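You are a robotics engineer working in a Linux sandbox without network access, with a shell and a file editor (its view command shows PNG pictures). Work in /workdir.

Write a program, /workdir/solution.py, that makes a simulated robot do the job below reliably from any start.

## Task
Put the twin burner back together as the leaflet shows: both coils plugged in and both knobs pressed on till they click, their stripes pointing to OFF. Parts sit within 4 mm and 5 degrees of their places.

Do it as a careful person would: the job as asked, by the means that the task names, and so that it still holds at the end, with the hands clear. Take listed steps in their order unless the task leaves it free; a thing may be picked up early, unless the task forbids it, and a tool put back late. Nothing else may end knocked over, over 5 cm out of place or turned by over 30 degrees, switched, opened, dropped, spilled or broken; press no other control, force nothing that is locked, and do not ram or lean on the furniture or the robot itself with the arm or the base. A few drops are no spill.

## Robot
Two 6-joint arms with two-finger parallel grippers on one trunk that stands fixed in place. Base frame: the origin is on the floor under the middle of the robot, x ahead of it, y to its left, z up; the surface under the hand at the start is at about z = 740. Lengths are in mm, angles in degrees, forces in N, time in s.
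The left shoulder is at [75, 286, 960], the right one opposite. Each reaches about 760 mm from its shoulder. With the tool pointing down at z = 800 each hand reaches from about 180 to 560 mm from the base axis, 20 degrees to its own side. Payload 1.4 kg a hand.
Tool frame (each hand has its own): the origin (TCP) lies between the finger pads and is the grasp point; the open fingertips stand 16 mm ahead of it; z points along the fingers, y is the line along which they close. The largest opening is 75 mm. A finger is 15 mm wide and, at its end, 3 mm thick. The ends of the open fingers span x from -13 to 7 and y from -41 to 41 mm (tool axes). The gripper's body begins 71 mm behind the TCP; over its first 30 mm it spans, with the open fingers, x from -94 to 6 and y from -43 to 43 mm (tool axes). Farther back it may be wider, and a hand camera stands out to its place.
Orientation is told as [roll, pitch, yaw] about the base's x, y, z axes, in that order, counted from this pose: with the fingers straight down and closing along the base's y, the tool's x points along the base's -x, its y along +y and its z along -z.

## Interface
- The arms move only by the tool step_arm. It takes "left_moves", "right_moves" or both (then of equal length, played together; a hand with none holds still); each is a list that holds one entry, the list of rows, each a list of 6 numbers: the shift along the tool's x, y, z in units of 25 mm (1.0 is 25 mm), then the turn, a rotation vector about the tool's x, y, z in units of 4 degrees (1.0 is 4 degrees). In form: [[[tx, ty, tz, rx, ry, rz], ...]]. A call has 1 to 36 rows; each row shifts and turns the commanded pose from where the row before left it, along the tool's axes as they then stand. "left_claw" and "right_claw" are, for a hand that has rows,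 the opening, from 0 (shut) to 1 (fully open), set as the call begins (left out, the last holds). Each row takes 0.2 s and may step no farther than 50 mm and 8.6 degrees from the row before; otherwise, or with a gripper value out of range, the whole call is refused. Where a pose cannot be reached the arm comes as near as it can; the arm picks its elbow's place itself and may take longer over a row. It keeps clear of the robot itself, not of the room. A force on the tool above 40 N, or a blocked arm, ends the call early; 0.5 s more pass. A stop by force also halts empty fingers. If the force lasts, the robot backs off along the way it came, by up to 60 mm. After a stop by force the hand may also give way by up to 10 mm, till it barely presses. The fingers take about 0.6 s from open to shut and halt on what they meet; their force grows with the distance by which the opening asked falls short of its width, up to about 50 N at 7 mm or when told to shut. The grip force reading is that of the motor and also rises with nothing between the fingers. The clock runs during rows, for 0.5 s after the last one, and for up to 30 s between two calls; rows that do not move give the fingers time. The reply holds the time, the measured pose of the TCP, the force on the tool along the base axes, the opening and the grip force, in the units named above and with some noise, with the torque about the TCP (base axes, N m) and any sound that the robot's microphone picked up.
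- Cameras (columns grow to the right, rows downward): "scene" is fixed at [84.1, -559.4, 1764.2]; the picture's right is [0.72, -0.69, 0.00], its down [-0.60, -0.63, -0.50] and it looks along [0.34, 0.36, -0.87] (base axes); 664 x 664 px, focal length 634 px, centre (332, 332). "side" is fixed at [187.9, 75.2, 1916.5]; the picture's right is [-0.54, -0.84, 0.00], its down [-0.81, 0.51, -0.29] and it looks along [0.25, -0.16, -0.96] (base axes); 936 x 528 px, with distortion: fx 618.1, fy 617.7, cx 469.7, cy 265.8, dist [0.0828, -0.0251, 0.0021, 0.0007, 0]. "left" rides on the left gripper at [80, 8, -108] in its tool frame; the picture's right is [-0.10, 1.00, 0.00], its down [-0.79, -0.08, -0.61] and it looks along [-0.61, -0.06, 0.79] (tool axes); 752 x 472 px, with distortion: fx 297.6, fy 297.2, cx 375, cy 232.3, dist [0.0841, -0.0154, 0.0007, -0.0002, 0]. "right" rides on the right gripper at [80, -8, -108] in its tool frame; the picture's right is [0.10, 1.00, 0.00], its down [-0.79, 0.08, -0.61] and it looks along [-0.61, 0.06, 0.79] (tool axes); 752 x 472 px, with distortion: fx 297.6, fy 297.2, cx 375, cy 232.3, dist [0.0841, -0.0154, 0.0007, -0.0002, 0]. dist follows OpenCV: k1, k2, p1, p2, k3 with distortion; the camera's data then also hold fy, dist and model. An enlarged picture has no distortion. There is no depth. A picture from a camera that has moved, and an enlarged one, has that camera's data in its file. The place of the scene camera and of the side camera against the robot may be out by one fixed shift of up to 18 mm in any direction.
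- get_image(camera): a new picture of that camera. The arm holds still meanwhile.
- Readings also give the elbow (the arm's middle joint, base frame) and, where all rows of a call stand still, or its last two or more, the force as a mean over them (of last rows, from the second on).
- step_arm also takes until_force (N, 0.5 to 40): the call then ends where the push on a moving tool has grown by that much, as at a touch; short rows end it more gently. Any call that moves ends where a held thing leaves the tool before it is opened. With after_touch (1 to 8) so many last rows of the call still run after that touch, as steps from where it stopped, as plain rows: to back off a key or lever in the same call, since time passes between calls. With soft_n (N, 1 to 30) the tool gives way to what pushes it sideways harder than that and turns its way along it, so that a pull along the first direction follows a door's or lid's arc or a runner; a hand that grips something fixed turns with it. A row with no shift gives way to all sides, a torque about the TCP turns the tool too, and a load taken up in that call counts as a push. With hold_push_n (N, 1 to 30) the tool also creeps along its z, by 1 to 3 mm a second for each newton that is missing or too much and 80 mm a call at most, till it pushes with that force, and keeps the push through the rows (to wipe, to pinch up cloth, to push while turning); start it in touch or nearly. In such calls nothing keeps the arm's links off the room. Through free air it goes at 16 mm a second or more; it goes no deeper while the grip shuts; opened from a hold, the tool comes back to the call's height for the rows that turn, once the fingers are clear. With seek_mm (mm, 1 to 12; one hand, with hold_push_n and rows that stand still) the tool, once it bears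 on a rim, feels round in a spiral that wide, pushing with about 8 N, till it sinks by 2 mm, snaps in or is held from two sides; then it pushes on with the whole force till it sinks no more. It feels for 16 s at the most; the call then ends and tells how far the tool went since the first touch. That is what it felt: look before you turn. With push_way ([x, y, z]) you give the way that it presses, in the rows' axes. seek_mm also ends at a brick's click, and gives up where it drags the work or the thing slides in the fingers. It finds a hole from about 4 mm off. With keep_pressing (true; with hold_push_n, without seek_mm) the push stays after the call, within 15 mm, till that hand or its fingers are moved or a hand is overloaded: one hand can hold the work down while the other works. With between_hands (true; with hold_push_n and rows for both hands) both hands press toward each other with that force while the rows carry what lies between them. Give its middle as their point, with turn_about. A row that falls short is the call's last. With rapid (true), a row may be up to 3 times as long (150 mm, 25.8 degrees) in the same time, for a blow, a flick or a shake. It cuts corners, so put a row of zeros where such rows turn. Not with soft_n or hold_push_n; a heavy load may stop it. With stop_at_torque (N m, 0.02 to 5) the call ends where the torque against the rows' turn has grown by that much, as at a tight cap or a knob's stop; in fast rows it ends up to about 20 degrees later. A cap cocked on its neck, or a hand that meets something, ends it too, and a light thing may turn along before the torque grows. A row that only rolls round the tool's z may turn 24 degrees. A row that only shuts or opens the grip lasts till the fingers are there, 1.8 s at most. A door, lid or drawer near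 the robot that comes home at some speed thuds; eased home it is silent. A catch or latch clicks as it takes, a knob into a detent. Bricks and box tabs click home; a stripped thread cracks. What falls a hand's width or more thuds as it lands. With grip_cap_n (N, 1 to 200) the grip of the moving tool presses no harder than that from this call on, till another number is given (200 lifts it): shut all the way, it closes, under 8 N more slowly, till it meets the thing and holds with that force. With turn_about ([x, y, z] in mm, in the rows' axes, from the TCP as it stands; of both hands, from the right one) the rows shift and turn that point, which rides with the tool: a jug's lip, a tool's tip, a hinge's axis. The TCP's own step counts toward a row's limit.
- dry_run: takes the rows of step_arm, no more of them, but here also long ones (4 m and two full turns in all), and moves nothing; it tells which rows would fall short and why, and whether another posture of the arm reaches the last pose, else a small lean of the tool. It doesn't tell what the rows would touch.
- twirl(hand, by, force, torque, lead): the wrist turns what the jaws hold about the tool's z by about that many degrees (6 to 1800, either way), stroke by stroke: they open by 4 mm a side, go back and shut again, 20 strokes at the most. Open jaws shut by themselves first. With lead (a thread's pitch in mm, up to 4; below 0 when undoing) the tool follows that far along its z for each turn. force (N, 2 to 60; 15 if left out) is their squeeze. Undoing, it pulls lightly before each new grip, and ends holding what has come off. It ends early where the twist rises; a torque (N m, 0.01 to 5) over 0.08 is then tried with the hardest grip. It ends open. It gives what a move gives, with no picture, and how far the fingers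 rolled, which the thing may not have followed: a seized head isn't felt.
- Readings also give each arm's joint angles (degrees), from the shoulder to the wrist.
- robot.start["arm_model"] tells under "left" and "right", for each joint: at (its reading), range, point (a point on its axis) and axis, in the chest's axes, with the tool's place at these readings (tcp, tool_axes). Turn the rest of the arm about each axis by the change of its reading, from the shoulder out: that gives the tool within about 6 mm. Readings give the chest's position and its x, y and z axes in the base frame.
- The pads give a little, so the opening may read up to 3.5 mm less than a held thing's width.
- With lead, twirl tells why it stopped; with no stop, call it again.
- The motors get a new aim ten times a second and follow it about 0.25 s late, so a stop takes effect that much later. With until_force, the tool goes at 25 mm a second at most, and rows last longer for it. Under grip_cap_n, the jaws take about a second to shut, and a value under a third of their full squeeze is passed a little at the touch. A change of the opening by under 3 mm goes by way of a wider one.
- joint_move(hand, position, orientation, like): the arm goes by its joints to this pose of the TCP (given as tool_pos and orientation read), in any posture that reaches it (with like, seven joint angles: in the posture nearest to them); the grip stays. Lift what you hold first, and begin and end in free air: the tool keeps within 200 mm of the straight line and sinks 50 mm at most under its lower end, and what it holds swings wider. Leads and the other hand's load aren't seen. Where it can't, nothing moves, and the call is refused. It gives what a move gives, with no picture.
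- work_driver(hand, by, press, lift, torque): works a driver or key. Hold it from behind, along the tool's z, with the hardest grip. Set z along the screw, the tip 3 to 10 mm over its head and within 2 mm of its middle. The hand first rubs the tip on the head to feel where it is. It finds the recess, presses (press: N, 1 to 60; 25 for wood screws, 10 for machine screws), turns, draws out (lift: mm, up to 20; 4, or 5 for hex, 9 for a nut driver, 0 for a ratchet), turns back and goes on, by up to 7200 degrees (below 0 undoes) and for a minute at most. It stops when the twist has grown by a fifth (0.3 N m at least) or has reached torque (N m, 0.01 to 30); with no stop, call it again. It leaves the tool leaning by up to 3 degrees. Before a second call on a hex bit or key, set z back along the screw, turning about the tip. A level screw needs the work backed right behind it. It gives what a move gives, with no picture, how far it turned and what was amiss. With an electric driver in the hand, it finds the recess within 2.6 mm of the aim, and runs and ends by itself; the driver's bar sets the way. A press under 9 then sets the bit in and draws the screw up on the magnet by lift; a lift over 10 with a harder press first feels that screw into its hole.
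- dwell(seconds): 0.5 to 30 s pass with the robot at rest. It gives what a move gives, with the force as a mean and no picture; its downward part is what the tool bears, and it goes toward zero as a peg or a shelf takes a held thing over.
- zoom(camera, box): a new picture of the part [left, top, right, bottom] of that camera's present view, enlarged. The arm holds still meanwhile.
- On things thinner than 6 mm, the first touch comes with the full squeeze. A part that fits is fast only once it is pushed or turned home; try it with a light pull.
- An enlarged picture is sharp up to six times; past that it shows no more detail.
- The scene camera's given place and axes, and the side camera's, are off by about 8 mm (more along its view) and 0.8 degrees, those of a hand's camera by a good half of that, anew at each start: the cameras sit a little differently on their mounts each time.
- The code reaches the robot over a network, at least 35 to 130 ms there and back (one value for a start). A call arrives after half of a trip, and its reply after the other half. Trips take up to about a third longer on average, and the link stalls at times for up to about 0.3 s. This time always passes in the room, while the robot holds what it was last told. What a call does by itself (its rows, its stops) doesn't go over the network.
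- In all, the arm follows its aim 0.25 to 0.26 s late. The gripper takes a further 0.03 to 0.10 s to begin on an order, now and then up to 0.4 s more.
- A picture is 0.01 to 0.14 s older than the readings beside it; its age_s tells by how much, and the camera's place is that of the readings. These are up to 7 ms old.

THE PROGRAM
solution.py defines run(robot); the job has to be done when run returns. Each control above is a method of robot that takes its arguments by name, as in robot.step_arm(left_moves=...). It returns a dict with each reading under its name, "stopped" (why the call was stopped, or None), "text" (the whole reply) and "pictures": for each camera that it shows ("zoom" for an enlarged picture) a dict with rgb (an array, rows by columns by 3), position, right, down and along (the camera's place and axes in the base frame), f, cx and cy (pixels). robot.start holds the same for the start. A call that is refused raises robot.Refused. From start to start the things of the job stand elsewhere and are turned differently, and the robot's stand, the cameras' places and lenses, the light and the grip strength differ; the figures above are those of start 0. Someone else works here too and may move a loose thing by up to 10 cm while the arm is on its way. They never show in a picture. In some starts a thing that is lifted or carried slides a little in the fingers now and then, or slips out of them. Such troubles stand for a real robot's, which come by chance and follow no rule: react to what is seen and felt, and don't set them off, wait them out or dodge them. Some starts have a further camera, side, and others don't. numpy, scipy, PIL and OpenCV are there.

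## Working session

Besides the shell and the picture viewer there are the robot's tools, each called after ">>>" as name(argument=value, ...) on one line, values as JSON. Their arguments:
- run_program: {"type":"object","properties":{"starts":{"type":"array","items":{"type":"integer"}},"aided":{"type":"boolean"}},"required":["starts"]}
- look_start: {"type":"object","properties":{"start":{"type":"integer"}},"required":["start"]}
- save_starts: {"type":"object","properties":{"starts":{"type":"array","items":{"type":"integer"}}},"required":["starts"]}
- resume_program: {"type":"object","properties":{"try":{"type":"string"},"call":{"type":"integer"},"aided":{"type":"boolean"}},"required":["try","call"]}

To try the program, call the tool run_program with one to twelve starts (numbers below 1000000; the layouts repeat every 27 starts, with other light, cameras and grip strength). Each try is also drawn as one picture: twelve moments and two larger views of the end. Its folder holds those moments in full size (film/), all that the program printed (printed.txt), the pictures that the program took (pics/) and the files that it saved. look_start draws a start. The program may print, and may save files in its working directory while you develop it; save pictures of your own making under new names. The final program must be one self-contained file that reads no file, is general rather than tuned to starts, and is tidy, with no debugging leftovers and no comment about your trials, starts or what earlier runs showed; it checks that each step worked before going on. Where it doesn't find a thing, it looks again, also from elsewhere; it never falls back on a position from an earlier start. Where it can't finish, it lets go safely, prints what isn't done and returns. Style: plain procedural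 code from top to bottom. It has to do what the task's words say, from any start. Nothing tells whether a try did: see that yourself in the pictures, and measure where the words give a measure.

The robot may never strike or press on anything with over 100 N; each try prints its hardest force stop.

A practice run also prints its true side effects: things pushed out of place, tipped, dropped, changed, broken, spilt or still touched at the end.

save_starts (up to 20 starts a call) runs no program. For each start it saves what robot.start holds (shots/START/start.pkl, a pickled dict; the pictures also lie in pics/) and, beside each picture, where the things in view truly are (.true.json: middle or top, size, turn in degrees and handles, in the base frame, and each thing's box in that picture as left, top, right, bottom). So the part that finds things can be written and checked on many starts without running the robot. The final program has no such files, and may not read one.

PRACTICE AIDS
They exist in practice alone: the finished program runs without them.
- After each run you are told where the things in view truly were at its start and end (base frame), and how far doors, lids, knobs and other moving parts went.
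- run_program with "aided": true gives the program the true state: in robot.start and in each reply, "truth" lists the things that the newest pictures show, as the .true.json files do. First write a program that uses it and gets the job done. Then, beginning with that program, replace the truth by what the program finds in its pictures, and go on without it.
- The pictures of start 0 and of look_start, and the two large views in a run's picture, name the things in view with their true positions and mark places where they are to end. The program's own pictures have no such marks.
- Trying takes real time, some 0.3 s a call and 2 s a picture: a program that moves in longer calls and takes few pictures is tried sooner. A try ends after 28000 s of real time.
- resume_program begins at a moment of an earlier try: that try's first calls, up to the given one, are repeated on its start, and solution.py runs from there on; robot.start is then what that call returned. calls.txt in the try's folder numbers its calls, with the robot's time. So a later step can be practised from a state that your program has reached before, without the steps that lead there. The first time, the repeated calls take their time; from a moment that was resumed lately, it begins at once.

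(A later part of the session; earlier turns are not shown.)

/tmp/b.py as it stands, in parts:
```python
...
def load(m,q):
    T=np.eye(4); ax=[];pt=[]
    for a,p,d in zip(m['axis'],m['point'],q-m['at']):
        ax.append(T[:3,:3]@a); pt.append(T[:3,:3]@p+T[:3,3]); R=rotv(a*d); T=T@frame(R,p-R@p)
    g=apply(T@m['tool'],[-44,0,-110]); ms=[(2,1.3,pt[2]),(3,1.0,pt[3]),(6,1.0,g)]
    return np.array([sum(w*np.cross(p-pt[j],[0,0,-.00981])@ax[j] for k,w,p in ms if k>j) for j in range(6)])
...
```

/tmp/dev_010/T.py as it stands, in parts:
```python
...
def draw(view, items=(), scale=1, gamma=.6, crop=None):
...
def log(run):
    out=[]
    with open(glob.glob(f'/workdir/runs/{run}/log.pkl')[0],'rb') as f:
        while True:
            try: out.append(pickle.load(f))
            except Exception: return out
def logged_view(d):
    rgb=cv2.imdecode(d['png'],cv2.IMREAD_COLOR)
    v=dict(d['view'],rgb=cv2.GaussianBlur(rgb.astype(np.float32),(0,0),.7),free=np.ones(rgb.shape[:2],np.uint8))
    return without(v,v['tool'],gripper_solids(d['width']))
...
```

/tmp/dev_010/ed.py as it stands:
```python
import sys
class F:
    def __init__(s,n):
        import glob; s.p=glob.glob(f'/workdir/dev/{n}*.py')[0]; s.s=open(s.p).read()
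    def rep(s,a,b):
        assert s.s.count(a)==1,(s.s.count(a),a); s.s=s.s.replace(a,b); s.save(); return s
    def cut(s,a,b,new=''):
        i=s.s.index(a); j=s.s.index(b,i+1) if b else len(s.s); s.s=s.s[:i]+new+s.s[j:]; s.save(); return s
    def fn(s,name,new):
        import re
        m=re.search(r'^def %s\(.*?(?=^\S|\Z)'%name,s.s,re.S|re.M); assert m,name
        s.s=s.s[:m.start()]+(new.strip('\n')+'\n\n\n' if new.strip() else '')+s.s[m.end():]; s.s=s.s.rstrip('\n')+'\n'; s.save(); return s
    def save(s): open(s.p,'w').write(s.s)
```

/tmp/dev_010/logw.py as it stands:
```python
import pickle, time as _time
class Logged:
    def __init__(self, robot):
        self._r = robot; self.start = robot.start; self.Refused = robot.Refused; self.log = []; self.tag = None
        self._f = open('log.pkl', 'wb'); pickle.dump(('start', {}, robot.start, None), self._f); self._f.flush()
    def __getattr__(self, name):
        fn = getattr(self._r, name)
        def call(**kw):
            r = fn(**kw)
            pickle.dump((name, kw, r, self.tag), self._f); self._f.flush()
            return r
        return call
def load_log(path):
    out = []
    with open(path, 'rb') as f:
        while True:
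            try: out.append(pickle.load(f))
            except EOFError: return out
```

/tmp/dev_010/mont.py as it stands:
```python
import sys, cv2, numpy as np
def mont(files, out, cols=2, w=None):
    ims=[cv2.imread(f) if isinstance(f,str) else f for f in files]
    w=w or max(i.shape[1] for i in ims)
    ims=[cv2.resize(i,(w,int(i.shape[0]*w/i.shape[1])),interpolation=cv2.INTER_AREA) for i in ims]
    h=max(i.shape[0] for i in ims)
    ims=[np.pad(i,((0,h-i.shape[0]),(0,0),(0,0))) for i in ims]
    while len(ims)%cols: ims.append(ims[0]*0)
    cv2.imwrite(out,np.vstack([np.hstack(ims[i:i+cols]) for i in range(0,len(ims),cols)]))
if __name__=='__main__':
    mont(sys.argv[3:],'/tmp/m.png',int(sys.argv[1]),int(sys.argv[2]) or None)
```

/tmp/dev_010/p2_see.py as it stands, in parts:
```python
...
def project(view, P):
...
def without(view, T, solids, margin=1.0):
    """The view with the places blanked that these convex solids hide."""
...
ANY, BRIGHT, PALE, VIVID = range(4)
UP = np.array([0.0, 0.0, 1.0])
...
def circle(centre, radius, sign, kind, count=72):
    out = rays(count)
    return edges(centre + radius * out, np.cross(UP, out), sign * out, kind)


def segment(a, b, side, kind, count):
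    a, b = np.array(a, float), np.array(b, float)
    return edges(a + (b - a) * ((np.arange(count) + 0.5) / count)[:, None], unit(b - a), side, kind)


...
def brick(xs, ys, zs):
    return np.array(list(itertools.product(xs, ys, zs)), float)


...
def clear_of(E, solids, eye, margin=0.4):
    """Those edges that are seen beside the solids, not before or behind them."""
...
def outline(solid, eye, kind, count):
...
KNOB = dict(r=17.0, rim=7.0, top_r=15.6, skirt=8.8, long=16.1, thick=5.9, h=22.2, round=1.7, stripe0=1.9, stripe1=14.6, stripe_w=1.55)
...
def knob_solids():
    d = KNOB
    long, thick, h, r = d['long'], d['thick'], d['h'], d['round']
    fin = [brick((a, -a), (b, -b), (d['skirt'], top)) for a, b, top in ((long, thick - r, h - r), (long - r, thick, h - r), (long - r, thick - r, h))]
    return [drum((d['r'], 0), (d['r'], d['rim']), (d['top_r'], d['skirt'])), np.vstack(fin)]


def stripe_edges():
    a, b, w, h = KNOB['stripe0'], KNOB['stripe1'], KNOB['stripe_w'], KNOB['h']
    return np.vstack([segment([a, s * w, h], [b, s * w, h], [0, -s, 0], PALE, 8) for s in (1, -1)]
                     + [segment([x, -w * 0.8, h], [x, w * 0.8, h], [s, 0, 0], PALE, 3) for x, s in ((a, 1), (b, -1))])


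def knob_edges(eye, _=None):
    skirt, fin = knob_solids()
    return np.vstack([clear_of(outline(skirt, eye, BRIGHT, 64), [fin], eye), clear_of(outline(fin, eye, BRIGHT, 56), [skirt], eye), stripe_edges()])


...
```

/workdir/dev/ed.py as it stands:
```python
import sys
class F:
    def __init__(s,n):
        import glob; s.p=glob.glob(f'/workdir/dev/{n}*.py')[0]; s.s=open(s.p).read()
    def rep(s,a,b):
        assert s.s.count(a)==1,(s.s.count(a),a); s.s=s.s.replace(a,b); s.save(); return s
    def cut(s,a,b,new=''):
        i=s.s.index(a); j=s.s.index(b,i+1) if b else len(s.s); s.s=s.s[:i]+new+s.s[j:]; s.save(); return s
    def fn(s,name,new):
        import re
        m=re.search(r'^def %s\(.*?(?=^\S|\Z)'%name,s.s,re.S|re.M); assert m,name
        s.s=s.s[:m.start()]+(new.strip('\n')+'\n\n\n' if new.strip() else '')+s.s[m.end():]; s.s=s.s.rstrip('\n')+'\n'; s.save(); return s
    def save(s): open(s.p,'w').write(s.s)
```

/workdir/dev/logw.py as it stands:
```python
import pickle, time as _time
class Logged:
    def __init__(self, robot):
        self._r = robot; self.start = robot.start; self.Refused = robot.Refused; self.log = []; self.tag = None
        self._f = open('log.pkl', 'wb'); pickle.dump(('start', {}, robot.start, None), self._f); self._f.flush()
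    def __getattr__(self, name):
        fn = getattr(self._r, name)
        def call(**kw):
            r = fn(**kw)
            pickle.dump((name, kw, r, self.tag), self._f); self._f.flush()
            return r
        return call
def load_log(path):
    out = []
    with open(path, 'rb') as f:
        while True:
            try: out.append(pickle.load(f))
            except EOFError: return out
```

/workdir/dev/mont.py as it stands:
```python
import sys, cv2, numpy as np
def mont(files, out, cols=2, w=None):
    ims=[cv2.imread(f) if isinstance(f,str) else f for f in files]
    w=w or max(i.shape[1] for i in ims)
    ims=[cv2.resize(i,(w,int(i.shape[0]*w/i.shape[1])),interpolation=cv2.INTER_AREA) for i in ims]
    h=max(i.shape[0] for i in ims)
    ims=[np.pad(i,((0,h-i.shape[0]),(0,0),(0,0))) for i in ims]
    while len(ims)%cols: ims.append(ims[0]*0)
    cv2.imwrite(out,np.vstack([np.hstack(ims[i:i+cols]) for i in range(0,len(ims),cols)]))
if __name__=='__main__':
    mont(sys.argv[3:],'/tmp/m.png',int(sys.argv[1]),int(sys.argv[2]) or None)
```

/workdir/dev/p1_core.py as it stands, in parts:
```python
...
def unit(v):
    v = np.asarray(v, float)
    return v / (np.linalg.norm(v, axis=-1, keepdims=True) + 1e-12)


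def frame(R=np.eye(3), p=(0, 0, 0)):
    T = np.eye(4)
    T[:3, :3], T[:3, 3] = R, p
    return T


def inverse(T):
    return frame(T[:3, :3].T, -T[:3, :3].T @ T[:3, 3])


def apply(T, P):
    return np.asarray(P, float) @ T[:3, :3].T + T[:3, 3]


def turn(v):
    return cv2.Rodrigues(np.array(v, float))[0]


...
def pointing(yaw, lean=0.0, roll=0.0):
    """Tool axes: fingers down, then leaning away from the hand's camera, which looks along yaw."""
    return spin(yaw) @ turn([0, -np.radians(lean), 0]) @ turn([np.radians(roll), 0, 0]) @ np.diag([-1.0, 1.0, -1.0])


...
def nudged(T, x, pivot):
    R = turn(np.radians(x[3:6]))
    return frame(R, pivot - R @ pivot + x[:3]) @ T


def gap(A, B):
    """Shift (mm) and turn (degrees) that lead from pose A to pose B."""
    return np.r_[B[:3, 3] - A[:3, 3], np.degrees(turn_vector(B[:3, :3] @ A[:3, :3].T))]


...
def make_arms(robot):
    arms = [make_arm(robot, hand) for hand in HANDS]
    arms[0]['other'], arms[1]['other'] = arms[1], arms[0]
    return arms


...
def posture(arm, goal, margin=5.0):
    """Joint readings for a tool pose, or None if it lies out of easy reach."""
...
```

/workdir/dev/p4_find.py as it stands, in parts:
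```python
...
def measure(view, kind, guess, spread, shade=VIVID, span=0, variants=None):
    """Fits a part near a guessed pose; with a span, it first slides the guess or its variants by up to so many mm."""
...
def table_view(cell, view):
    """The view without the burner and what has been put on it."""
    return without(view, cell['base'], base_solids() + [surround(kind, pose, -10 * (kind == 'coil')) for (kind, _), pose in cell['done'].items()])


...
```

View /tmp/v1.png

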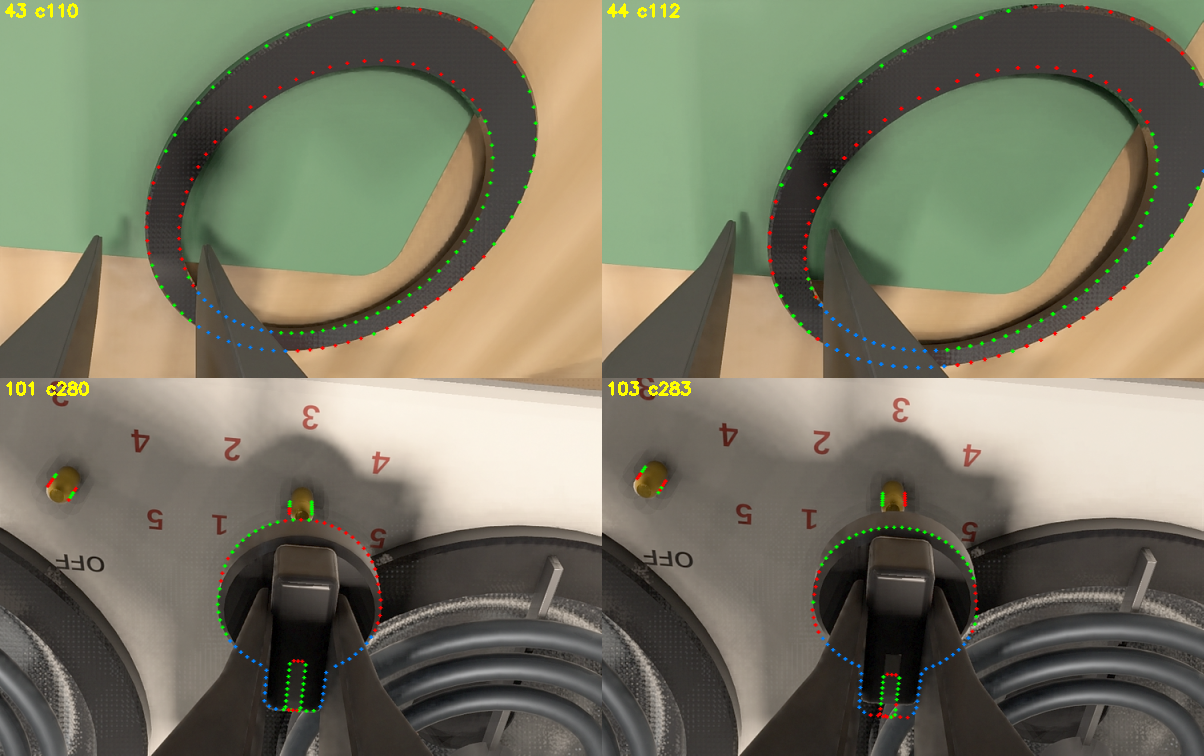

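View /tmp/v.png

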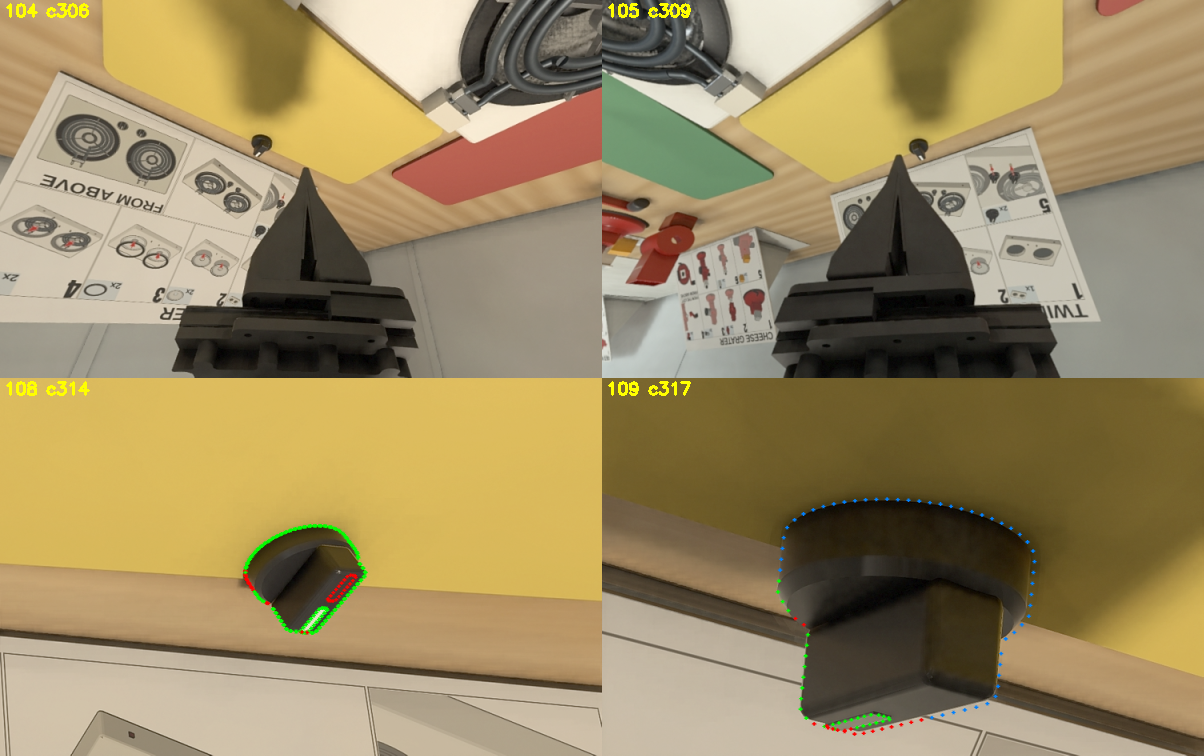

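```bash
cd /workdir; dev/py - <<'E'
from T import *
class R: pass
for s in (1,9,0,6):
    r=R(); r.start=pickle.load(open(f'/workdir/shots/{s}/start.pkl','rb')); tr={}
    for f in glob.glob(f'/workdir/shots/{s}/pics/*.true.json'):
        j=json.load(open(f))
        for t in (j if isinstance(j,list) else j['things']): tr[t['name'],tuple(t['centre'])]=t
    arms=make_arms(r); print(s,arms[1]['points'][:2].round(0).tolist(),r.start['chest position'])
    if s in(1,9):
        for t in tr.values():
            if t['name'] in('heat knob','yellow cutting board','twin burner leaflet'): print('  ',t['name'],t['centre'],t['size'],t['yaw'])
arm=arms[1]; print(np.degrees(arm['range']).round(0).tolist()); print(np.diff(arm['points'],axis=0).round(0), arm['tool'][:3,3]-arm['points'][-1])
# reach of the fingertips' middle by lean and roll
for z in (750,760,770):
  for roll in (0,30,60,90):
    out=[]
    for lean in (40,46,50,54,58,62,66,70):
        best=None
        for r_ in range(640,790,4):
            R_=pointing(0,lean)@turn([0,0,np.radians(roll)]); T=frame(R_,np.array([arm['points'][0,0]+r_,arm['points'][0,1],z])-R_@[0,0,16])
            q=posture(arm,T)
            if q is not None: best=(r_,np.degrees(q[2]),apply(T,np.vstack([brick((73,99),(-22,22),(-104,-131)),brick((8,-90),(-60,60),(-58,-100))]))[:,2].min())
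        out.append('l%d r%d z%.0f'%(lean,best[0],best[2]) if best else '-')
    print(z,roll,out)
E
```

```text
1 [[60.0, -300.0, 919.0], [79.0, -295.0, 960.0]] [-0.2, -0.0, 960.2]
   heat knob [490.0, -432.0, 759.0] [34.0, 34.0, 22.0] -58.0
   heat knob [728.0, -72.0, 759.0] [34.0, 34.0, 22.0] 110.0
   yellow cutting board [650.0, -90.0, 744.0] [416.0, 196.0, 8.0] -90.0
9 [[60.0, -300.0, 919.0], [78.0, -291.0, 960.0]] [-0.1, -0.0, 960.2]
   heat knob [603.0, 22.0, 759.0] [34.0, 34.0, 22.0] -153.0
   heat knob [688.0, 7.0, 759.0] [34.0, 34.0, 22.0] -93.0
   yellow cutting board [600.0, 10.0, 744.0] [416.0, 196.0, 8.0] -90.0
0 [[60.0, -300.0, 919.0], [76.0, -312.0, 960.0]] [0.0, 0.0, 960.1]
6 [[60.0, -300.0, 919.0], [78.0, -291.0, 960.0]] [0.1, -0.0, 960.1]
[[-148.0, 173.0], [-88.0, 118.0], [18.0, 175.0], [-88.0, 88.0], [2.0, 178.0], [-118.0, 118.0]]
[[ 18.   9.  41.]
 [ 40.  21. 260.]
 [220. 114.  49.]
 [ 36.  18. -73.]
 [-35. -17. -36.]] [ -43.4    2.7 -131.2]
750 0 ['l40 r660 z778', 'l46 r684 z762', 'l50 r700 z751', 'l54 r712 z740', 'l58 r724 z730', 'l62 r732 z719', 'l66 r744 z708', 'l70 r748 z698']
750 30 ['l40 r664 z780', 'l46 r688 z764', 'l50 r700 z753', 'l54 r716 z742', 'l58 r724 z732', 'l62 r736 z721', 'l66 r744 z710', 'l70 r752 z700']
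750 60 ['l40 r676 z771', 'l46 r696 z761', 'l50 r712 z755', 'l54 r720 z748', 'l58 r732 z742', 'l62 r740 z735', 'l66 r748 z729', 'l70 r752 z723']
750 90 ['l40 r692 z768', 'l46 r712 z758', 'l50 r724 z752', 'l54 r732 z745', 'l58 r740 z738', 'l62 r748 z732', 'l66 r752 z725', 'l70 r756 z719']
760 0 ['l40 r660 z788', 'l46 r684 z772', 'l50 r700 z761', 'l54 r712 z750', 'l58 r724 z740', 'l62 r736 z729', 'l66 r744 z718', 'l70 r752 z708']
760 30 ['l40 r664 z790', 'l46 r688 z774', 'l50 r700 z763', 'l54 r716 z752', 'l58 r728 z742', 'l62 r736 z731', 'l66 r744 z720', 'l70 r752 z710']
760 60 ['l40 r676 z781', 'l46 r700 z771', 'l50 r712 z765', 'l54 r724 z758', 'l58 r732 z752', 'l62 r740 z745', 'l66 r748 z739', 'l70 r756 z733']
760 90 ['l40 r692 z778', 'l46 r712 z768', 'l50 r724 z762', 'l54 r732 z755', 'l58 r744 z748', 'l62 r748 z742', 'l66 r752 z735', 'l70 r756 z729']
770 0 ['l40 r660 z798', 'l46 r684 z782', 'l50 r700 z771', 'l54 r712 z760', 'l58 r724 z750', 'l62 r736 z739', 'l66 r744 z728', 'l70 r752 z718']
770 30 ['l40 r664 z800', 'l46 r688 z784', 'l50 r700 z773', 'l54 r716 z762', 'l58 r728 z752', 'l62 r736 z741', 'l66 r748 z730', 'l70 r752 z720']
770 60 ['l40 r676 z791', 'l46 r700 z781', 'l50 r712 z775', 'l54 r724 z768', 'l58 r732 z762', 'l62 r744 z755', 'l66 r752 z749', 'l70 r756 z743']
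770 90 ['l40 r692 z788', 'l46 r712 z778', 'l50 r724 z772', 'l54 r736 z765', 'l58 r744 z758', 'l62 r752 z752', 'l66 r756 z745', 'l70 r760 z739']
```

View /workdir/shots/1/pics/000_scene.png

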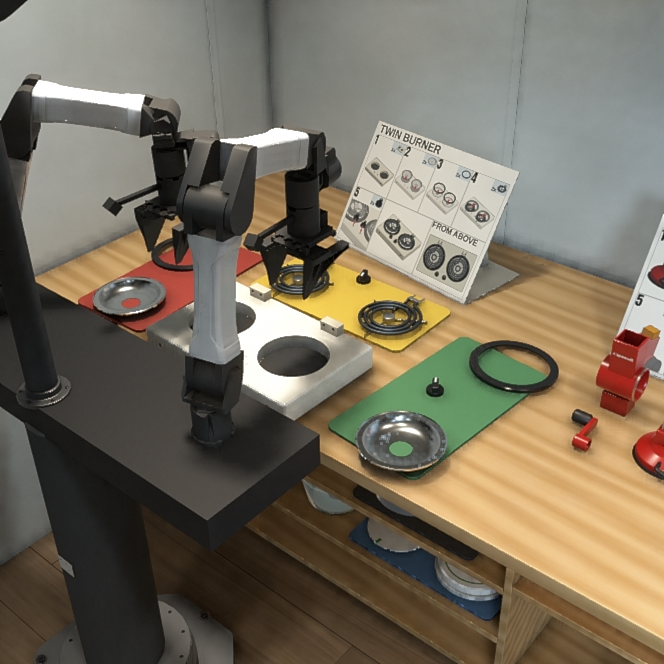

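```bash
cd /workdir; dev/py - <<'E'
from T import *
ims=[]
def extra(eye):
    out=[]
    for r,z in ((17,7.0),(15.6,8.8)):
        E=circle(UP*z,r,1,ANY,48); out.append(E[np.sum(unit(E[:,:2])*(eye[:2]-E[:,:2]),1)>10])
    return np.vstack(out)
for run in ('013_start0','013_start4','013_start9'):
    L=log(run); V={d['view']['id']:d for t,d in L if t=='view'}
    F=[d for t,d in L if t=='fit' and d['by']=='line_up' and d['result']['pose'][2,3]>835 and d['result']['pose'][0,3]<290]
    for d in F[:1]+F[2:3]:
        v=logged_view(V[d['U'][1][0]]); T=d['result']['pose']
        ims.append(draw(v,[(knob_edges,T),(extra,T)],2,crop=1.1)); ims.append(draw(v,[(lambda e:knob_edges(e)[:0+0].reshape(0,10) if 0 else knob_edges(e)[[0,16,32,48,60,70,80]],T)],2,crop=1.25))
ims+= [ims[0]*0]*(9-len(ims))
cv2.imwrite('/tmp/v.png',np.vstack([np.hstack(ims[k:k+3]) for k in (0,3,6)]))
E
```

```text
(no output)
```

View /tmp/v.png

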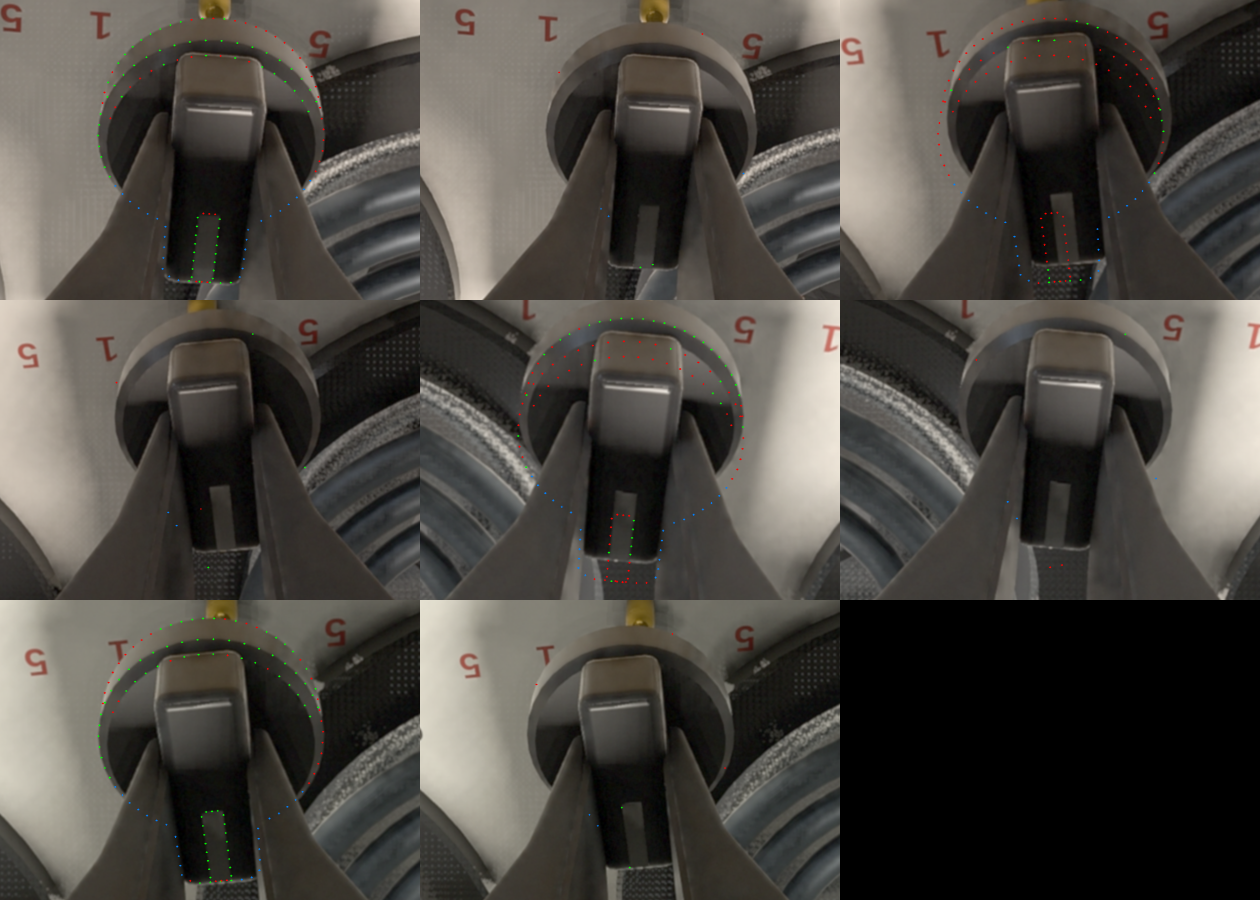

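```bash
cd /workdir; dev/py - <<'E'
from ed import F
f=F('p2')
f.fn('knob_edges','''def knob_edges(eye, kind=VIVID):
    """On coloured ground a knob is a dark shape; over the white deck its walls mirror the light and stand out from its top."""
    d, (skirt, fin) = KNOB, knob_solids()
    dark = BRIGHT if kind == VIVID else ANY
    E = [clear_of(outline(skirt, eye, dark, 64), [fin], eye), clear_of(outline(fin, eye, dark, 56), [skirt], eye), stripe_edges()]
    if kind != VIVID:
        rim = circle(UP * d['rim'], d['r'], 1, BRIGHT, 64)
        E.append(rim[np.sum(rim[:, 6:8] * unit(eye - rim[:, :3])[:, :2], 1) > 0.2])
        for s in (1, -1):
            if s * unit(eye)[0] > 0.3:
                E += [segment([s * (d['long'] - 1), y, 11], [s * (d['long'] - 1), y, 19], [0, y, 0], ANY, 5) for y in (-5.6, 5.6)]
                E.append(segment([s * d['long'], -4, d['skirt']], [s * d['long'], 4, d['skirt']], UP, ANY, 5))
    return np.vstack(E)
''')
f.fn('without','''def without(view, T, solids, margin=1.0):
    """The view with the places blanked that these convex solids hide."""
    hidden = np.zeros_like(view['free'])
    for solid in solids:
        P = apply(T, solid)
        depth = apply(inverse(view['pose']), P)[:, 2] - 10
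        front, back = P[depth > 0], P[depth <= 0]
        share = depth[depth > 0, None] / (depth[depth > 0, None] - depth[depth <= 0])
        P = np.vstack([front, (front[:, None] + share[..., None] * (back - front[:, None])).reshape(-1, 3)])
        if len(P):
            cv2.fillConvexPoly(hidden, cv2.convexHull(project(view, P).astype(np.int32)), 1)
    pixels = int(margin * view['f'][0] / 140)
    return dict(view, free=view['free'] & (1 - cv2.dilate(hidden, np.ones((2 * pixels + 1,) * 2, np.uint8))))
''')
f.rep("-2e4, 2e4)","-1e5, 1e5)")
E
dev/py - <<'E'
from T import *
ims=[]; rng=np.random.default_rng(0)
for run in ('013_start0','013_start4','013_start9'):
    L=log(run); V={d['view']['id']:d for t,d in L if t=='view'}
    F=[d for t,d in L if t=='fit' and d['by']=='line_up' and d['result']['pose'][0,3]<290]
    for d in F:
        vs=[logged_view(V[u[0]]) for u in d['U']]; v=vs[1]; T=d['result']['pose']; out=[]
        for w in vs:
            swung=[v['tool']@nudged(inverse(v['tool'])@T,[0,0,0,0,b,0],12*UP) for b in (-8,-4,0,4,8)]
            r=measure(w,'knob',T,(3,3,3,4,4,4),ANY,8,swung); r0=measure(w,'knob',T,(1.5,1.5,1.5,2,2,2),ANY)
            H=inverse(v['tool'])@r['pose']; out.append('%.2f/%.2f %s'%(r0['share'],r['share'],np.round(gap(frame(np.diag([-1.,1,-1])),H),1)))
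        print(run[-6:],d['call'],*out)
        if len(ims)<9 and d is not F[1]: ims.append(draw(v,[(lambda e:knob_edges(e,ANY),r['pose'])],2,crop=1.1))
ims+= [ims[0]*0]*(9-len(ims))
cv2.imwrite('/tmp/v.png',np.vstack([np.hstack(ims[k:k+3]) for k in (0,3,6)]))
L=log('013_start9'); V={d['view']['id']:d for t,d in L if t=='view'}; cell=[d for t,d in L if t=='state'][-1]['cell']
v=logged_view(V[109]); t0=time.time(); print(v['free'].mean(),table_view(cell,v)['free'].mean(),time.time()-t0)
E
```

```text
start0 280 0.93/0.93 [-3.2 -0.4 28.9 -1.   0.2 -1.9] 0.81/0.88 [-3.2 -0.7 28.9  0.1  0.4 -0.5]
start0 283 0.65/0.90 [-3.3 -0.3 29.1 -1.1  0.1 -1.9] 0.52/0.90 [-3.2 -0.7 28.9  0.1  0.4 -0.6]
start0 287 0.57/0.96 [-3.8 -0.7 30.1  0.8 -0.1  1.2] 0.49/0.89 [-3.1 -0.7 28.9  0.2  1.  -0.5]
start0 311 0.97/0.97 [-3.1 -0.6 29.   0.6  1.4  1.1] 0.88/0.90 [-3.1 -0.7 28.8  0.2  0.8 -0.4]
start4 279 0.57/0.80 [-1.   1.4 29.5 -0.1 -0.2  1.7] 0.59/0.91 [-0.8  1.3 28.6  0.2 -1.2  0.4]
start4 282 0.55/0.79 [-0.8  1.5 29.3 -0.5  0.3  1.9] 0.49/0.90 [-0.7  1.3 28.5  0.2 -0.8  0.4]
start4 286 0.50/0.80 [-1.5  1.2 30.  -0.3 -1.  -2. ] 0.56/0.91 [-0.9  1.3 28.8 -0.4 -0.8 -0.8]
start4 355 0.63/0.86 [-0.3 -0.  30.  -0.8  2.6 -0.8] 0.44/0.87 [-0.5  0.1 28.9 -1.   0.1 -0.5]
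start4 358 0.61/0.88 [-1.3  0.1 29.3 -0.8 -1.1 -0.9] 0.47/0.90 [-0.5  0.1 28.9 -1.   0.1 -0.5]
start4 361 0.54/0.84 [-0.8  0.2 30.2 -1.3  1.6 -1.2] 0.46/0.84 [-0.8  0.2 29.5 -1.   0.  -0.5]
start9 279 0.78/0.84 [-0.7  0.7 29.8 -0.2 -0.2  2.1] 0.83/0.83 [-0.6  0.5 29.8 -0.   0.2  0.6]
start9 283 0.83/0.88 [-0.5  0.7 30.  -0.3  1.   1.9] 0.87/0.87 [-0.3  0.5 29.   0.1 -0.3  0.6]
start9 289 0.77/0.80 [-1.3  0.4 30.7  0.5 -1.1  2. ] 0.83/0.83 [-0.5  0.5 29.6 -0.   0.   0.5]
1.0 1.0 0.0026993751525878906
```

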